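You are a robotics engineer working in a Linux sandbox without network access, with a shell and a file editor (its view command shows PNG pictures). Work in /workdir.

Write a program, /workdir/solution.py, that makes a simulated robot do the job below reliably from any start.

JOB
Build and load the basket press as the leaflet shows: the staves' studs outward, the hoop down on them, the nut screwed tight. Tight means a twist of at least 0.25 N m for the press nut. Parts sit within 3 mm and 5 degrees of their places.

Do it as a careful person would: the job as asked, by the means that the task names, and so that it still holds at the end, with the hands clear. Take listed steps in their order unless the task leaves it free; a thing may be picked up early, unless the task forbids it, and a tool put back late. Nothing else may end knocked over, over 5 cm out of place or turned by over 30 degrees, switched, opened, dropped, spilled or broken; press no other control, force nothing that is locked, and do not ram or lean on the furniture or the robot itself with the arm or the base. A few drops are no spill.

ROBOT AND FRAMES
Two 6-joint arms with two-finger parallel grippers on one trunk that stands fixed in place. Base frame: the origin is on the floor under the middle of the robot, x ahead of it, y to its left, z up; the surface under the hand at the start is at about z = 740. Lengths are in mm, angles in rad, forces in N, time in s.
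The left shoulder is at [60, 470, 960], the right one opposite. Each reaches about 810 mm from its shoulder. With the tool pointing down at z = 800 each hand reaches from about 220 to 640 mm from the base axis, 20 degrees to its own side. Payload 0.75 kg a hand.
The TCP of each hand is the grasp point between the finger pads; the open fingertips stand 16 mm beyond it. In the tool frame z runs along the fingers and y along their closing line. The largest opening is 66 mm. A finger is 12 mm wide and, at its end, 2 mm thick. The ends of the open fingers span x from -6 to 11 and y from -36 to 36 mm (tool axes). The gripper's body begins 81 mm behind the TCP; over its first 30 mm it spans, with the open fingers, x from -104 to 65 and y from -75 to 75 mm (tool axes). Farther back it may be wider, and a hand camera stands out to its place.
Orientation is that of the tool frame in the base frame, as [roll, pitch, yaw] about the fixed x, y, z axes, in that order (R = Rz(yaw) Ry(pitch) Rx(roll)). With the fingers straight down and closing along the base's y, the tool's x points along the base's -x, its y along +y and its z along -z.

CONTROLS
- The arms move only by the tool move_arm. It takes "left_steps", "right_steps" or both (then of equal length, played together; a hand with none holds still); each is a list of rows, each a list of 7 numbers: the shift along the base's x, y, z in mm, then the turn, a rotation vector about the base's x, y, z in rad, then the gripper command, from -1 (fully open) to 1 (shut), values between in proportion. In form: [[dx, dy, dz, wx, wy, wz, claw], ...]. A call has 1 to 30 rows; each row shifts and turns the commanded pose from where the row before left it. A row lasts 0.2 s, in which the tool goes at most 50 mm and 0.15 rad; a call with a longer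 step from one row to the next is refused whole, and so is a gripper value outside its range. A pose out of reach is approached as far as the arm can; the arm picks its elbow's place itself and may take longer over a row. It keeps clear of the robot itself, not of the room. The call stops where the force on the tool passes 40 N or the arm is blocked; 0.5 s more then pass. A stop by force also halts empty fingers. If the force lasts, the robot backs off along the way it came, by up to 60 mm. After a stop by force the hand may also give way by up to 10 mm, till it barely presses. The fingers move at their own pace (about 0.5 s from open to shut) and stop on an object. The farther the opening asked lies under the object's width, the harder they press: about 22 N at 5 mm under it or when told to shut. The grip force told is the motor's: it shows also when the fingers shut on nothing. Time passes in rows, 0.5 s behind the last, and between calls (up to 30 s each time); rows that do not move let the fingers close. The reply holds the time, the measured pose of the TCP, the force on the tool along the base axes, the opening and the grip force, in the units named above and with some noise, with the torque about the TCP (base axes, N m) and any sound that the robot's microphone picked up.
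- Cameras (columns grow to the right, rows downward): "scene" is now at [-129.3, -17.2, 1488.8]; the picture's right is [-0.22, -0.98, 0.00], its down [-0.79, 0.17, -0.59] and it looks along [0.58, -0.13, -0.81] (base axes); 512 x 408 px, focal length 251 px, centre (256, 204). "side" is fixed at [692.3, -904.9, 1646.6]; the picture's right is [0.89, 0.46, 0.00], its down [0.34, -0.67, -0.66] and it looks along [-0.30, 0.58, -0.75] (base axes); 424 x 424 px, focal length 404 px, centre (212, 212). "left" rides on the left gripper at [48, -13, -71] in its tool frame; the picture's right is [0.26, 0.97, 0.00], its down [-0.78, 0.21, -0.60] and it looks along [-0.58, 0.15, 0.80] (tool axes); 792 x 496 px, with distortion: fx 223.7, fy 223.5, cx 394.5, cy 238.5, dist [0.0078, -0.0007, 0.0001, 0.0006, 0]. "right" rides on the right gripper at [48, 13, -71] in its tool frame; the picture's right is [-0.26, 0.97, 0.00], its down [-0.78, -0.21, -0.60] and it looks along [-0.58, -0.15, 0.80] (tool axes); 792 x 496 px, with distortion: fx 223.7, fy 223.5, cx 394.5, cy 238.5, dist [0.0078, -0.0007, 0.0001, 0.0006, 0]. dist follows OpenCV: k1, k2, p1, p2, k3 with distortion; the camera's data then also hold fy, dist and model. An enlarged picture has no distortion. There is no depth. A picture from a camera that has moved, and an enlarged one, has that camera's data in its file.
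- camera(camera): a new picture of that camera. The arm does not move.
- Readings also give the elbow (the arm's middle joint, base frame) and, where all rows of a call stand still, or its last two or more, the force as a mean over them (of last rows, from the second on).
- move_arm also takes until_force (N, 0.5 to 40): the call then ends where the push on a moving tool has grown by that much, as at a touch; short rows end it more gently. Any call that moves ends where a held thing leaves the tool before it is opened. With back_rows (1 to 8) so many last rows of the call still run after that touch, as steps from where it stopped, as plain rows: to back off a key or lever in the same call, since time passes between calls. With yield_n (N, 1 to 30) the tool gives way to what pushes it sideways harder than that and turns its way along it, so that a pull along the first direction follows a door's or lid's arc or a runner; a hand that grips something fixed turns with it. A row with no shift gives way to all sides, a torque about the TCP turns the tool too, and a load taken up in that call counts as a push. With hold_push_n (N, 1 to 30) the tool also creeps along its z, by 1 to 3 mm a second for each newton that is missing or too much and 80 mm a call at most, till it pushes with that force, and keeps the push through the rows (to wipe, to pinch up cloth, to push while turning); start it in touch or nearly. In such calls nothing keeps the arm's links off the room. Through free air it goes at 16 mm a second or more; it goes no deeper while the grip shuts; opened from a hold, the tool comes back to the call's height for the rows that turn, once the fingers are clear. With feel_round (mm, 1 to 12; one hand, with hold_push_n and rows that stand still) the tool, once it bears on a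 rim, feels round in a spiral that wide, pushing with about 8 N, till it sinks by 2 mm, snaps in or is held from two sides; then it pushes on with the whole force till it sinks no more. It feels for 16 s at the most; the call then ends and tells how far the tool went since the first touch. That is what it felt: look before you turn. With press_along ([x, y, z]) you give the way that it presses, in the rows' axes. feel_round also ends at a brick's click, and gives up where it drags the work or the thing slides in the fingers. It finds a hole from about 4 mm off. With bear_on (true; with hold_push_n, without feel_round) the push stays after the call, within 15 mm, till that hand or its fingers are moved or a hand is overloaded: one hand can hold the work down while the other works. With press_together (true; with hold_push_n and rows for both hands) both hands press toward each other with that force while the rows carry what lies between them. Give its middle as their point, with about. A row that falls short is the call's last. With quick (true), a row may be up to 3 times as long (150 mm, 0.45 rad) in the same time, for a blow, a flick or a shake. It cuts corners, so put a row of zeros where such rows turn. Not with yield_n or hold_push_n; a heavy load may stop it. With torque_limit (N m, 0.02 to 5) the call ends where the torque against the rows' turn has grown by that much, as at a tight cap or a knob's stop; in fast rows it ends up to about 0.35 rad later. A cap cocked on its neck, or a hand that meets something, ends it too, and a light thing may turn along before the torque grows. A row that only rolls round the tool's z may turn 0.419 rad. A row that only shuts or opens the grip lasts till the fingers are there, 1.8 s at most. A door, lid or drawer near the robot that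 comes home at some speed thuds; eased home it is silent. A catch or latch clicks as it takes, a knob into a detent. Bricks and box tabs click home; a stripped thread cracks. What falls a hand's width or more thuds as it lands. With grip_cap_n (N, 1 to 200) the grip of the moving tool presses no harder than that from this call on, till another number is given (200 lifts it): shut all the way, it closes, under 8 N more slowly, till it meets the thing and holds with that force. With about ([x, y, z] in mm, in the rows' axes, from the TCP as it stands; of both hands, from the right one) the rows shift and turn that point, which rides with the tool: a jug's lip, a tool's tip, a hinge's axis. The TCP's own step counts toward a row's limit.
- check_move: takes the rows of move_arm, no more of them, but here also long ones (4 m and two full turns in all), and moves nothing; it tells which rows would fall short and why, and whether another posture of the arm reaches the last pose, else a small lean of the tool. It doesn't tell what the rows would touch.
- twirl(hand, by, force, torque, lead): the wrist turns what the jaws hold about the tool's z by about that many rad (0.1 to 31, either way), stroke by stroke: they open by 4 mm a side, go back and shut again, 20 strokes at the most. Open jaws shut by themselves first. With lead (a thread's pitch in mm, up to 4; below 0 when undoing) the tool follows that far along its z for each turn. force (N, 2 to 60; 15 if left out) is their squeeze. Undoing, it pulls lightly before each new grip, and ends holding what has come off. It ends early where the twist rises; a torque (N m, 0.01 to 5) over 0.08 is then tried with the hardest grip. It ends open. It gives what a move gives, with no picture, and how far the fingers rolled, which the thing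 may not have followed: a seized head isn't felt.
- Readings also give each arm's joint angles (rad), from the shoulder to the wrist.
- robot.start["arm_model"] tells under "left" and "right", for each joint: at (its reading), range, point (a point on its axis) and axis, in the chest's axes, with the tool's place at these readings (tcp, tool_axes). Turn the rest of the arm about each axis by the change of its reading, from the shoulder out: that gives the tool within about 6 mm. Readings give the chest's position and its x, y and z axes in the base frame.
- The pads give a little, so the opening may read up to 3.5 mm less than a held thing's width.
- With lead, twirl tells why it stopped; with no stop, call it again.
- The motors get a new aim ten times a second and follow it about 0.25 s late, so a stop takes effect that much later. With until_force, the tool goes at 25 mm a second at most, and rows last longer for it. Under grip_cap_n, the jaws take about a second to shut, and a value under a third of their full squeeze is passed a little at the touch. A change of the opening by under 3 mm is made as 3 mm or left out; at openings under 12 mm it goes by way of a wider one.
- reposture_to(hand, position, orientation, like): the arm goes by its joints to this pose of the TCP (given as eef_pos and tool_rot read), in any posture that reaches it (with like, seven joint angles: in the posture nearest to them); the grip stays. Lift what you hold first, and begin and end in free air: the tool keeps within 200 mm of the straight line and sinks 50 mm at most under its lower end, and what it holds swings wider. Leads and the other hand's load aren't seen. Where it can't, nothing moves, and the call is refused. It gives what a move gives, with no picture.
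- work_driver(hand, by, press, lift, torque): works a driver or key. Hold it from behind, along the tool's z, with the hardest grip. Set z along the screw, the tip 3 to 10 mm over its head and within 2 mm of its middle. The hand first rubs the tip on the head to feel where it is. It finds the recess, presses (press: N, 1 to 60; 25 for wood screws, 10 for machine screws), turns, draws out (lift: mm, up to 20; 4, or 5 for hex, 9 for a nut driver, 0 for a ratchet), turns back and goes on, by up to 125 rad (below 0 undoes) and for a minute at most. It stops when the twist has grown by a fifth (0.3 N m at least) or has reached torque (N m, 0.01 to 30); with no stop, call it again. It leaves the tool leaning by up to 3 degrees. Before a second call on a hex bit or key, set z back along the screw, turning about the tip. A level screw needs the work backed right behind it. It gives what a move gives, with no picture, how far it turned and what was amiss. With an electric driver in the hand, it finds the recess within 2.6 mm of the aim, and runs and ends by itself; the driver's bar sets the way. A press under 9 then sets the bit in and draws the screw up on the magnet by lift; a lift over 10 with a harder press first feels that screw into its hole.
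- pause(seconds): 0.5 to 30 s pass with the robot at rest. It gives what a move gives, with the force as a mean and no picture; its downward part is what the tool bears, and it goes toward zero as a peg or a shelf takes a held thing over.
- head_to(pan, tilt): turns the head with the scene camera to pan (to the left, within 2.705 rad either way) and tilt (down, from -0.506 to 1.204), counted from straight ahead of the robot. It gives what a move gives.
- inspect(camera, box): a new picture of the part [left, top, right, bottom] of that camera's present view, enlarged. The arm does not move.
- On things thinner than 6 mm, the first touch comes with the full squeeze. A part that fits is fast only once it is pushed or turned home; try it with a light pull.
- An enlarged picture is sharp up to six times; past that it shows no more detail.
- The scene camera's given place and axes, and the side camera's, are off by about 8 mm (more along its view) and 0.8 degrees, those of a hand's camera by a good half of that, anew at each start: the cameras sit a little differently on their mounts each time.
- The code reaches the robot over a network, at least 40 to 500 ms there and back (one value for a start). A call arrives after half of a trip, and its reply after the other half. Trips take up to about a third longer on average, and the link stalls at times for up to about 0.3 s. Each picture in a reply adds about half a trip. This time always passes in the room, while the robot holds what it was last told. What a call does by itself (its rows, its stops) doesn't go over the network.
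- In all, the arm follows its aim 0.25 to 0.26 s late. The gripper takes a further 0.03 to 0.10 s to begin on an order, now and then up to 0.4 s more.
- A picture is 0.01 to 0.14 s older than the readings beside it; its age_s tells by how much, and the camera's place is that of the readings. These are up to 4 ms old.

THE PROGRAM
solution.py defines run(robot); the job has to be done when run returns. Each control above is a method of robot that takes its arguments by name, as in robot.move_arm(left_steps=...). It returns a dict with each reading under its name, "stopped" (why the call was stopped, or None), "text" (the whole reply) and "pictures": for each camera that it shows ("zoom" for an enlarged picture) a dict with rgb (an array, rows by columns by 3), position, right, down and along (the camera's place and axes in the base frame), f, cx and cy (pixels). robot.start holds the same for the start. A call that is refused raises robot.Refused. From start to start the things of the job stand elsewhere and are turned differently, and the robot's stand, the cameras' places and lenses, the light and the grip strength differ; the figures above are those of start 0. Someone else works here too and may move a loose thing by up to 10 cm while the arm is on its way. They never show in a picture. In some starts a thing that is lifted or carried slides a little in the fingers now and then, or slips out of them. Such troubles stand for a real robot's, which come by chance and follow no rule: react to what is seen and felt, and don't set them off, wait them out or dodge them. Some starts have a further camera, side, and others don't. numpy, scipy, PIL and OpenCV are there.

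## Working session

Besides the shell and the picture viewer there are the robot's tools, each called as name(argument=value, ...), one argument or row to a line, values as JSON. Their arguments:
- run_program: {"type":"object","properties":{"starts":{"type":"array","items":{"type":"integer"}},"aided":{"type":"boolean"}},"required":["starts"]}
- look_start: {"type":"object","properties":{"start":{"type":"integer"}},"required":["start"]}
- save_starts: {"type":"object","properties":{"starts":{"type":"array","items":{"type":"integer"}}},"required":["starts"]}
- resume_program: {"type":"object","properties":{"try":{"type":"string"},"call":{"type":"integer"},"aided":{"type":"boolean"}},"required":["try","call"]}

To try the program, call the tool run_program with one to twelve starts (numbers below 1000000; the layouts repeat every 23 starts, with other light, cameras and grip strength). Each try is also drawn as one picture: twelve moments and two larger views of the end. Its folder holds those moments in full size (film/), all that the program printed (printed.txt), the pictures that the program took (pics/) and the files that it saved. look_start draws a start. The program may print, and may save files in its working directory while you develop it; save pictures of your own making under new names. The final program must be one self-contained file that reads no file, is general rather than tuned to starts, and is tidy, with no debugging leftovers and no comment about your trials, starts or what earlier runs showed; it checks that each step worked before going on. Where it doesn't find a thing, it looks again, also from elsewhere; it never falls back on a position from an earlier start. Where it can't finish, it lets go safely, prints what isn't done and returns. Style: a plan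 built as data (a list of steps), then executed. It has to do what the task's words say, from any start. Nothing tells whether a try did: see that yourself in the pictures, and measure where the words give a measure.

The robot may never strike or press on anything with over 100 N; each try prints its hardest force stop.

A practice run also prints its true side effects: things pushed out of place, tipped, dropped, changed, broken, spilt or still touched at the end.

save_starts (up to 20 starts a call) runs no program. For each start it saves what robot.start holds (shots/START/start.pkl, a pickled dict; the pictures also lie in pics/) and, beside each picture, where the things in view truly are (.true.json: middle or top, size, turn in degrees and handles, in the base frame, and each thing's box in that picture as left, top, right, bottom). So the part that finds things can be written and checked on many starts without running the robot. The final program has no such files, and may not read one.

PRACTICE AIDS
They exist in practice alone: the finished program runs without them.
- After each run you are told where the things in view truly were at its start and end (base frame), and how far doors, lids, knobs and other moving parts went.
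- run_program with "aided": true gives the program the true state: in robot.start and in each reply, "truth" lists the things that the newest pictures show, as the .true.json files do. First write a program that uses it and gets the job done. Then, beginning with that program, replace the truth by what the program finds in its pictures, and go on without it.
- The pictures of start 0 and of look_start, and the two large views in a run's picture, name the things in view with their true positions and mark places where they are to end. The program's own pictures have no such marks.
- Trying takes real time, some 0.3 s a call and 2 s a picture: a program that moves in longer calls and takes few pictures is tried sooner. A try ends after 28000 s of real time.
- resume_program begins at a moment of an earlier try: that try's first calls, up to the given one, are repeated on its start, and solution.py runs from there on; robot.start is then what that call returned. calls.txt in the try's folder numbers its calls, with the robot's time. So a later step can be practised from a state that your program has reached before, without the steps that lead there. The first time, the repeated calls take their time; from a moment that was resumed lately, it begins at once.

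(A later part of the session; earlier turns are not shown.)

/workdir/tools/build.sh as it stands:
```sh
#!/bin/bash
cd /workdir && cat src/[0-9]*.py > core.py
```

```bash
cd /workdir; ls; ls src dev tools; wc -l core.py src/*; cat solution.py | head -30
```

```text
__pycache__
core.py
dev
pics
runs
shots
solution.py
src
start0
tools
v
dev:
__pycache__
b1.pkl
b2.pkl
bundle.py
cams0.pkl
chaos.py
core_028.py
core_baseline.py
core_v2.py
core_v3.py
core_v4.py
core_v5.py
draw.py
drops.py
f0.py
f1.py
f2.py
f3.py
f4.py
f5.py
g0.py
g1.py
g2.py
g3.py
g4.py
g5.py
g6.py
geo.py
harness.py
hoopx.py
hoopy.py
kin.py
par.py
recover.py
review.py
rig0.py
src_033
tipx.py
tracing.py
wrapper.py

src:
1_geo.py
2_parts.py
3_views.py
4_find.py
5_arms.py
6_rig.py
7_plan.py
8_survey.py
9_job.py

tools:
__pycache__
bias.py
brief.sh
build.sh
det.py
dropinfo.py
dropinv.py
dropplan.py
ed.py
feas.py
feasall.sh
inserts.py
long.py
mont.py
offl.py
pic.py
pshape.py
pshape2.py
reach0.py
score.py
seen.py
shares.py
sheet.py
slides.py
smoke.py
stock.py
stock2.py
stuck.py
tintv.py
trace.py
trace2.py
truth.py
tumb.py
  2027 core.py
   176 src/1_geo.py
   142 src/2_parts.py
   180 src/3_views.py
   254 src/4_find.py
   253 src/5_arms.py
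   119 src/6_rig.py
   312 src/7_plan.py
   133 src/8_survey.py
   458 src/9_job.py
  4054 total
import sys
sys.path.insert(0,'/workdir/dev')
from hoopy import main
def run(robot): main(robot,12,1.0)
```

```bash
cd /workdir; cat src/9_job.py
```

```text
# ---------------------------------------------------------------- the job

SEATED = (2, 2, 1, 0.015, 0.015, 0.04)             # how a part that was let go may stand from its seat
PROBES = 1.2 * np.array([(0, 0), (0, 0), (-1, 0), (1, 0), (0, 1), (0, -1), (0, 0), (-1, 1), (1, -1), (-1, -1), (1, 1)])
DOUBT = {"board": 0.0, "block": 0.6}               # what a look with the head camera adds to a part's leeway
BASKET = Shape([lathe((78, FLOOR), (78, 168), (30, SPINDLE), sides=12)], 10)
APRON = Bulk([lathe((140, 0), (140, 10), sides=12)])  # the bench round a part that is hemmed in


def stages(thing, more):
    """How a part may be set down when it is to get to its seat in so many more moves."""
    kind, now = KINDS[thing.kind], rest_of(thing.kind, thing.where)
    if more == 1:
        return [SAME] + kind.tips * (now is not SAME)
    return [now] + [rest for rest in kind.rests[1:] if rest[2, 2] > now[2, 2] + 0.3]


def holds(arm):
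    """Whether the fingers are still kept apart by their load."""
    return arm.load is not None and arm.width > 0.4 * arm.load.grasp.width


class Job(Survey):
    """The steps of building the press."""

    # ------------------------------------------------------------ choosing

    def seat_poses(self, kind, seat):
        return self.press @ KINDS[kind].seats[seat] @ KINDS[kind].twins

    def open_seats(self, kind):
        """The numbers of the empty seats, the one farthest from the right shoulder first."""
        taken = [thing.seat for thing in self.things if thing.kind == kind]
        reach = length((self.press @ KINDS[kind].seats - self.right.shoulder)[:, :2, 3])
        return [k for k in np.argsort(-reach) if k not in taken]

    def choose(self, loose, seat, relays=(0, 1, 2), shunned=()):
        """Like cheapest, but of the moves for which there is a free way."""
        for _ in range(8):
            move, more = self.cheapest(loose, seat, relays, shunned)
            if not move:
                break
            arm, thing, grasp = move.arm, move.thing, KINDS[move.thing.kind].grasps[move.grasp]
            start = arm.solve(shift(z=LIFT) @ swivelled(thing.where @ grasp.pose, *move.swivel))
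            load = Load(thing, grasp, inv(grasp.pose), None)
            if delivery(arm, start, load, move.goal, self.obstacles(thing), CARES[3:4]) is not None:
                break
            arm.tried.append((thing.kind, move.grasp))
        return move, more

    def cheapest(self, loose, seat, relays, shunned):
        """The best next move of one of some like parts toward a seat, and how many more it needs after that."""
        best, bound = (None, 0), np.inf
        goals = {thing: (self.seat_poses(thing.kind, seat), np.zeros(len(KINDS[thing.kind].twins))) for thing in loose}
        for more, thing in product(range(3), loose):
            obstacles, tired = self.obstacles(thing), 1.5 * thing.moves * more
            if bound < (RELAY + 0.5 + 3 * (more > 1)) * more + tired or not len(goals[thing][0]):
                continue
            if more:
                found = [resting_places(arm, thing.kind, stage, *goals[thing], [*obstacles, *shunned], self.bench)
                         for arm in self.arms for stage in stages(thing, more)]
                goals[thing] = [np.concatenate(column) for column in zip(*found)]
            places, costs = goals[thing]
            for arm in self.arms if len(places) and more in relays else ():
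                move = best_move(arm, thing, places, costs + tired, obstacles, bound)
                if move:
                    best, bound = (move, more), move.cost
        return best

    def shut_off(self, thing):
        """Whether the finished basket would make a thing much harder to take than it is now."""
        now, later = (min(taking(arm, thing, obstacles, 20)[0].min() for arm in self.arms)
                      for obstacles in (self.obstacles(thing), self.obstacles(*self.things) + [(BASKET, self.press)]))
        return later > now + 2

    # ------------------------------------------------------------ looking

    def locate(self, arm, thing, least=0.4):
        """Find a loose thing anew with the hand camera."""
        view, screens = self.look(arm, thing.corners(), 18), self.screens(thing)
        tilt = 0.01 if thing.upright() else 0.04
        fit = hunt(view, [thing.body()], thing.frame(), (5, 5, 1.5, tilt, tilt, 0.06), screens)
        if fit.share < least:
            raise Trouble(f"a {thing.kind} is not where it should be")
        if fit.share > 0.4:
            thing.where = fit.motion @ thing.where
            thing.where = facing([view.reduced(2)], thing, screens, 15)

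    def in_hand(self, arm, margin=12):
        """Measure how the load sits in the fingers, where it may slide and swing; gives the view if it shows that."""
        thing, grasp, held, _ = arm.load
        if not holds(arm):
            raise Trouble(f"the {thing.kind} has left the fingers")
        thing.where = arm.tool() @ held
        view, screens, pads = self.look(arm, thing.corners(), margin), self.screens(thing), arm.tool() @ shift(*PAD)
        between = inv(grasp.pose @ shift(*PAD))

        def fitted(picture, where, *effort):
            slip = inv(pads) @ where @ inv(between)
            flat = pads @ shift(slip[0, 3], 0, slip[2, 3]) @ turn("y", np.arctan2(slip[0, 2], slip[0, 0])) @ between
            fit = align([picture], [(thing.shape, flat)], pads, IN_HAND, screens, *effort, start=where @ inv(flat))
            return fit._replace(motion=fit.motion @ flat)

        def support(fit):
            return (fit.share - 0.25) * fit.count

        best = fitted(view, thing.where, (16, 8, 4))
        if best.count < 70:
            return view
        if best.share < 0.52:
            small = view.reduced(3)
            fits = [fitted(small, pads @ turn("y", swing) @ inv(pads) @ shift(z=-slide) @ thing.where, (8, 4), 16)
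                    for swing, slide in product(np.arange(-8, 9) * 0.14, (0, 7, 14))]
            other = max((fitted(view, fit.motion, (8, 4)) for fit in sorted(fits, key=support)[-4:]), key=support)
            best = other if other.share > 0.45 and support(other) > 1.25 * support(best) else best
        if best.share < 0.36 or support(best) < 16:
            return None
        thing.where, arm.load = best.motion, arm.load._replace(held=inv(arm.tool()) @ best.motion)
        return view

    def watch(self, arm, margin=12):
        """Like in_hand, where the load has to be seen."""
        view = self.in_hand(arm, margin)
        if not view:
            raise Trouble(f"the {arm.load.thing.kind} is not seen well in the fingers")
        return view

    def gauge(self, arm, seat):
        """Look at the load and the press together; gives the seat as it lies for this arm here."""
        return self.seen_seat(self.watch(arm, 22), arm.load.thing, seat)

    def seen_seat(self, view, thing, seat, bare=False):
        """A seat as it lies in a view with a thing before it, going by the press and, unless bare, the parts in it."""
        press, *parts = self.assembly(thing)
        screens = [(*thing.body(), 1.5)] + [(*body, 1.0) for body in parts if bare]
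        fit = align([view], [press] if bare else [press, *parts], seat, (1.5, 1.5, 0.7, 0.004, 0.004, 0.004), screens)
        return fit.motion @ seat if fit.share > 0.3 else seat

    # ------------------------------------------------------------ handling

    def pick(self, move, lift=LIFT):
        """Take a thing up; tells False if it stands elsewhere than planned for."""
        arm, thing, planned = move.arm, move.thing, move.thing.where
        grasp = KINDS[thing.kind].grasps[move.grasp]
        opening = spread_for(grasp, move.swivel)
        self.travel(arm, backed(swivelled(planned @ grasp.pose, *move.swivel)), opening + 16)
        self.locate(arm, thing)
        if apart(thing.shape, planned, thing.where) > 8:
            return False
        tool = swivelled(thing.where @ grasp.pose, *move.swivel)
        self.glide(arm, backed(tool, 26), opening=opening)
        self.settle(arm, backed(tool, 26), PAD, 1.5)
        arm.tried.append((thing.kind, move.grasp))
        if not self.settle(arm, tool, PAD, 1.2, 1.2, step=4) and length((arm.tool() - tool)[:3, 3]) > 4:
            raise Trouble(f"the fingers do not get round the {thing.kind}")
        self.grip(arm, 0)
        angles = np.linspace(0, move.swivel[0], 9)
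        askew = swivelled(thing.where @ grasp.pose, np.interp(arm.width, breadth(grasp, angles), angles))
        grasp = grasp._replace(pose=inv(thing.where) @ askew)
        arm.load = Load(thing, grasp, inv(grasp.pose), tool)
        self.glide(arm, shift(z=lift) @ tool)
        self.in_hand(arm)
        return True

    def holding(self, arm, goal, x=0.0, y=0.0, z=0.0):
        """The tool's pose that holds the load at an offset from a goal, if the hand has room at that goal."""
        tool = parting(arm.load.thing.kind, goal) @ inv(arm.load.held)
        if (within_reach(arm.solve(tool)) < -0.06
                or np.isinf(crowding(arm, way_down(tool), arm.width, self.obstacles(arm.load.thing), -1.5))):
            raise Trouble(f"the {arm.load.thing.kind} has shifted too far in the fingers")
        return beside(goal, (x, y, z)) @ inv(arm.load.held)

    def release(self, arm):
        thing, grasp, held, _ = arm.load
        thing.where, arm.load = arm.tool() @ held, None
        self.relax(arm)
        self.grip(arm, grasp.width + 2 * LET_GO)
        self.glide(arm, backed(arm.tool(), 22), step=4)
        self.glide(arm, backed(arm.tool(), 26), opening=grasp.width + 2 * grasp.gap + 16)

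    def set_down(self, arm, goal):
        """Stand the load on the bench."""
        thing = arm.load.thing
        self.watch(arm)
        self.glide(arm, self.holding(arm, goal, 0, 0, 7), step=5)
        goal = shift(*(arm.tool() @ arm.load.held - goal)[:2, 3]) @ goal
        self.glide(arm, self.holding(arm, goal, 0, 0, -3), step=2, free=False)
        self.release(arm)
        thing.where = at_rest(thing.kind, goal)
        self.locate(arm, thing)

    def deliver(self, arm, goal):
        """Carry the load to just before its goal."""
        self.holding(arm, goal)
        stops = delivery(arm, arm.q, arm.load, goal, self.obstacles(arm.load.thing))
        if stops is None:
            raise Trouble(f"the {arm.load.thing.kind} cannot be brought to its place")
        self.sweep(arm, stops)

    def insert(self, arm, seat):
        """Lower the load into its seat; where it meets a rim or ends up aside, lift it and aim anew."""
        thing = arm.load.thing
        kind, sole = KINDS[thing.kind], thing.shape.corners[thing.shape.corners[:, 2] < 1]
        levels = [*np.arange(kind.gate - 7, max(kind.drop, 1), -10), kind.drop]
        berth = -kind.berth * unit(carry(inv(seat), self.press[:3, 3])[:2])
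        goal, hover = self.gauge(arm, seat), kind.gate + 5
        for probe in PROBES:
            aside = (berth + probe) * (hover > kind.gate)
            self.settle(arm, self.holding(arm, goal, *aside, hover), arm.load.held[:3, 3], kind.slack, step=5)
            for height in [height for height in levels if height < hover]:
                self.glide(arm, self.holding(arm, goal, *aside * (height > kind.drop), height), step=3, free=False)
                goal = self.gauge(arm, seat)
                miss = inv(goal) @ thing.where
                if miss[2, 3] > max(height + 5, 4.5) or carry(miss, sole)[:, 2].max() > max(height, 0) + 8:
                    hover = kind.gate + 5
                    break
            else:
                if length(miss[:2, 3]) < kind.play and abs(miss[1, 0]) < 0.06:
                    return
                hover = max(5, kind.drop + 3)
            self.glide(arm, shift(z=hover + 3 - miss[2, 3]) @ arm.tool(), step=5, free=False)
            goal = self.gauge(arm, seat)
        raise Trouble(f"the {thing.kind} does not go into its place")

    def confirm(self, camera, thing, seat, doubt=0.0):
        """Look at a part that was let go in its seat; tells whether it sits there, give or take some mm."""
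        view = self.look(camera, thing.corners(), 22)
        goal = self.seen_seat(view, thing, seat, camera is self.scene)
        fit = align([view], [(thing.shape, goal)], goal @ shift(*thing.shape.middle), SEATED,
                    self.screens(thing), (16, 8, 4))
        if fit.share < 0.3:
            return False
        miss = inv(goal) @ fit.motion @ goal
        sits = (length((carry(miss, thing.shape.middle) - thing.shape.middle)[:2]) < KINDS[thing.kind].leeway + doubt
                and miss[2, 3] < 3 and length(untwist(miss)[3:]) < 0.06)
        thing.where = seat @ (levelled(miss, 0) if sits else miss)
        return sits

    def carry_out(self, move, seat=None):
        """Take a part to the bench, or to the seat with that number."""
        if self.pick(move):
            self.deliver(move.arm, move.goal)
            if seat is None:
                self.set_down(move.arm, move.goal)
            else:
                self.insert(move.arm, move.goal)
                self.release(move.arm)
                move.thing.seat = seat if self.confirm(move.arm, move.thing, move.goal) else None
            move.thing.moves += 1
            move.arm.tried.clear()

    def lead_home(self, hoop):
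        """Lead a hoop that has stuck or gone aside on the staves to its place, by its higher ear; tells if it tried."""
        arm, seat = self.right, min(self.seat_poses("hoop", 0), key=lambda where: apart(hoop.shape, where, hoop.where))
        if apart(hoop.shape, seat, hoop.where) > 22:
            return False
        costs, swivels = taking(arm, hoop, self.obstacles(hoop), 20)
        costs -= [carry(hoop.where @ grasp.pose, PAD)[2] / 4 for grasp in KINDS["hoop"].grasps]
        k = np.argmin(costs)
        if np.isfinite(costs[k]) and self.pick(Move(costs[k], hoop, arm, k, swivels[k], seat), 1):
            for height in (3, -1.5):
                self.glide(arm, self.holding(arm, self.gauge(arm, seat), 0, 0, height), step=3, free=False)
            self.release(arm)
            hoop.seat = 0 if self.confirm(arm, hoop, seat) else None
        return np.isfinite(costs[k])

    def nudge(self, parts):
        """Where none of some parts can be taken as it lies, stand one up or push it into the open; tells if so."""
        ways = [best_nudge(self.arms, thing, self.obstacles(thing), self.bench) for thing in parts]
        if all(np.isinf(way[0]) for way in ways):
            return False
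        _, thing, arm, tools = min(ways, key=lambda way: way[0])
        self.travel(arm, backed(tools[0], 70), 40)
        self.locate(arm, thing)
        cost, _, _, tools = best_nudge([arm], thing, self.obstacles(thing), self.bench)
        if np.isinf(cost):
            return False
        self.travel(arm, backed(tools[0], 48), 0.1)
        if not self.settle(arm, shift(z=5) @ tools[0], PAD, 2, 2, step=5):
            raise Trouble(f"the fingertips do not get to the {thing.kind}")
        self.lower(arm, shift(z=-5) @ tools[0], 2)
        path = arm.solve(tools)
        self.play(arm, path[1:] - path[0] + arm.aim)
        self.glide(arm, backed(arm.tool(), 48))
        self.take_stock()
        return True

    def make_room(self, parts):
        """Carry off the nearest loose thing that hems in one of some parts."""
        aprons = [(APRON, levelled(part.frame(), BENCH)) for part in parts]
        nearby = [(length((thing.frame() - where)[:2, 3]), thing) for thing, (_, where) in product(self.things, aprons)
                  if thing.seat is None and thing not in parts]
        for distance, thing in sorted(nearby, key=lambda entry: entry[0]):
            move, _ = self.choose([thing] if distance < 160 else [], 0, (1, 2), aprons)
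            if move:
                return self.carry_out(move)
        raise Trouble("no part for this step can be reached")

    def fetch(self):
        """Bring within easy reach what stands far behind the press."""
        for thing in 2 * [thing for thing in self.things if thing.kind != "parcel"]:
            move, _ = self.choose([thing] if self.shut_off(thing) else [], 0, (1, 2))
            if move:
                self.carry_out(move)

    def fill(self, kind, left):
        """Seat parts of a kind till so many seats are left, by way of the bench where one grasp will not do."""
        for _ in range(10):
            seats = self.open_seats(kind)
            if len(seats) <= left:
                return
            loose = [thing for thing in self.things if thing.seat is None]
            astray = [thing for thing in loose if overlap(thing.body(), (BASKET, self.press))]
            parts = [thing for thing in loose if thing.kind == kind]
            if astray:
                parts = [max(astray, key=lambda thing: thing.frame()[2, 3])]
                seats.sort(key=lambda k: length((self.seat_poses(kind, k)[0] - parts[0].frame())[:2, 3]))
            due = all(thing.kind == kind for thing in parts)
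            if due and astray and kind == "hoop" and self.lead_home(parts[0]):
                continue
            move, more = self.choose(parts, seats[0]) if due else self.choose(parts, 0, (1, 2))
            if move:
                self.carry_out(move, None if more else seats[0])
            elif not self.nudge(parts):
                self.make_room(parts)
        raise Trouble(f"a {kind} does not get to its place")

    def unshifted(self):
        """Look at the boards and blocks with the head camera; what has shifted, or lies on such, counts as loose."""
        self.park()
        layers = [thing for thing in self.things if thing.kind in DOUBT]
        shifted = [thing for thing in layers if not self.confirm(
            self.scene, thing, self.seat_poses(thing.kind, thing.seat)[0], DOUBT[thing.kind])]
        for thing in layers:
            if thing in shifted or thing.kind == "block" and any(other.kind == "board" for other in shifted):
                thing.seat = None
        return not shifted

    def set_nut(self):
        """Set the nut on the spindle, once the boards and blocks, which nothing holds till then, are in place."""
        for left in (2, 1, 0):
            self.fill("board", 0)
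            self.fill("block", 0)
            if not left or self.unshifted():
                break
        self.fill("nut", 0)

    def tighten(self):
        """Screw the nut down by half turns till it bears on the blocks with the twist asked for."""
        arm, nut = self.right, next(thing for thing in self.things if thing.kind == "nut")
        opening, idle = HUB_GRASP.width + 2 * HUB_GRASP.gap, [0.1]
        for _ in range(40):
            self.travel(arm, backed(stroke(arm, nut.where)[0], 30), opening)
            self.locate(arm, nut, 0.3)
            local = inv(self.press) @ nut.where
            nut.where = self.press @ levelled(local, local[2, 3])
            tools = stroke(arm, nut.where)
            self.travel(arm, backed(tools[0], 30), opening)
            self.settle(arm, tools[0], PAD, 1.5, 1.5, step=4)
            self.grip(arm, 0)
            if abs(arm.width - HUB_GRASP.width) > 4:
                raise Trouble("the fingers have missed the nut's hub")
            before, goal = arm.q[5], np.median(idle) + TIGHT
            aims = arm.solve(shift(z=-2.5) @ tools) - arm.lag.at(arm.q, 0)
            if self.play(arm, [*aims[1:], aims[-1]], torque_limit=0.3):
                for _ in range(45):
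                    if arm.torque < goal and arm.aim[5] < JOINT_HIGH[5]:
                        self.play(arm, [arm.aim + (0, 0, 0, 0, 0, 0.015)] * 2)
            else:
                idle.append(min(arm.torque, 0.3))
            twist_felt, turned = arm.torque, arm.q[5] - before
            self.relax(arm)
            self.grip(arm, opening)
            self.glide(arm, backed(arm.tool(), 30), step=5)
            nut.where = nut.where @ turn("z", -turned) @ shift(z=-turned * PITCH / (2 * PI))
            if twist_felt >= goal:
                if local[2, 3] > NUT_HOME + 4:
                    raise Trouble("the nut has seized above the blocks")
                return
        raise Trouble("the nut does not draw tight")

    # ------------------------------------------------------------ after trouble

    def put_back(self, arm):
        """Lower the load where it was taken, or short of that if the way there is barred."""
        origin = arm.load.origin
        if length((arm.tool() - origin)[:2, 3]) > 12:
            self.glide(arm, raised(arm, arm.tool()), step=5, free=False)
            with suppress(Trouble):
                self.travel(arm, raised(arm, origin))
        if length((arm.tool() - origin)[:2, 3]) > 12:
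            origin = shift(z=origin[2, 3] - arm.tool()[2, 3]) @ arm.tool()
        if holds(arm):
            self.lower(arm, origin)

    def let_go(self):
        """Put back what a hand still holds; open the hand and draw it back."""
        for arm in self.arms:
            if holds(arm):
                self.put_back(arm)
            if arm.load or arm.tool()[2, 3] < BENCH + SPINDLE + 30:
                arm.load = None
                self.relax(arm)
                self.grip(arm, max(arm.opening, arm.width + 2 * LET_GO))
                self.glide(arm, backed(arm.tool(), 35), step=5, free=False)

    def attempt(self, action, arguments):
        """Carry out a step; after trouble, free the hands, look anew and try again. Tells if it is done."""
        for tries in range(TRIES):
            try:
                if tries:
                    self.let_go()
                    if self.bench:
                        self.take_stock()
                getattr(self, action)(*arguments)
                return True
            except (Trouble, self.robot.Refused) as trouble:
                print(f"Trouble: {trouble}")
        return False

    def withdraw(self):
        for action in (self.let_go, self.let_go, self.park):
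            try:
                action()
            except (Trouble, self.robot.Refused) as trouble:
                print(f"Trouble: {trouble}")


def seating(words, kind):
    """A step for each seat of a kind of part."""
    return [(words, "fill", kind, left) for left in reversed(range(len(KINDS[kind].seats)))]


TRIES = 10
PLAN = [
    ("find the press", "find_fixtures"),
    ("calibrate the cameras and arms", "calibrate"),
    ("find the parts", "take_stock"),
    ("fetch the parts from behind the press", "fetch"),
    *seating("load the parcels", "parcel"),
    *seating("stand the staves in their slots, studs outward", "stave"),
    *seating("lower the hoop onto the studs", "hoop"),
    *seating("lay in the half boards", "board"),
    *seating("lay on the blocks", "block"),
    ("set the nut on the spindle", "set_nut"),
    ("screw the nut tight", "tighten"),
]


def run(robot):
    job = Job(robot)
    for number, (_, action, *arguments) in enumerate(PLAN):
        if not job.attempt(action, arguments):
            print("Not done:", "; ".join(dict.fromkeys(step[0] for step in PLAN[number:])))
            break
    else:
        print("The press is built and the nut is tight.")
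    job.withdraw()
```

```bash
cd /workdir; tools/build.sh; awk 'length>120' core.py | head; OMP_NUM_THREADS=1 python3 tools/smoke.py runs/028_start99 99 2>&1 | tail -15; cat dev/hoopy.py; cat dev/wrapper.py
```

```text
Trouble: the fingers do not get round the stave
Trouble: the fingers do not get round the stave
Trouble: the fingers do not get round the stave
Trouble: the nut has seized above the blocks
Trouble: the nut has seized above the blocks
Trouble: the nut has seized above the blocks
Trouble: the nut has seized above the blocks
The press is built and the nut is tight.
700 calls 83s
"""Dev only: seat the hoop again and again."""
from tracing import *
def main(robot,cycles,jitter=0.0,cheap=None):
    core.TRIES=1; job=Traced(robot); rng=np.random.default_rng(5); arm=job.right; own=list(KINDS['hoop'].grasps)
    hoop=next(t for t in job.things if t.kind=='hoop'); home=hoop.where.copy()
    rel=Job.release
    def release(s,a):
        if in_press('hoop',a.load.thing.where) and jitter:
            e=rng.normal(size=6)*np.array([0.8,0.8,1.0,0.015,0.015,0.01])*jitter
            m=a.tool()@a.load.held; s.glide(a,m@twist(e)@inv(a.load.held),step=3,free=False); say('RES jitter',(e*[1,1,1,57,57,57]).round(1))
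        rel(s,a)
    Traced.release=release
    for c in range(cycles):
        if cheap:
            KINDS['hoop'].grasps[:]=[g for g in own if cheap[c%len(cheap)](g)]; awkwardness.cache_clear()
        ok=job.attempt('fill',('hoop',0)); say('RES cycle',c,ok)
        if not ok or c==cycles-1: break
        hoop=next(t for t in job.things if t.kind=='hoop')
        KINDS['hoop'].grasps[:]=own+[g for x in (-77,77) for g in pinches((x,0,9.5),0,6,6,LEANS,2.0)]; hoop.seat=None; awkwardness.cache_clear(); hoop.moves=0
        try:
            move,_=job.choose([hoop],0,(1,)); Traced.release=rel; job.carry_out(move); Traced.release=release
        except Trouble as e:
            say('RES off TROUBLE',e); job.let_go(); break
        KINDS['hoop'].grasps[:]=own; arm.tried.clear(); awkwardness.cache_clear()
    job.park()
import sys
sys.path.insert(0,'/workdir/dev')
from tracing import main
def run(robot): main(robot)
```

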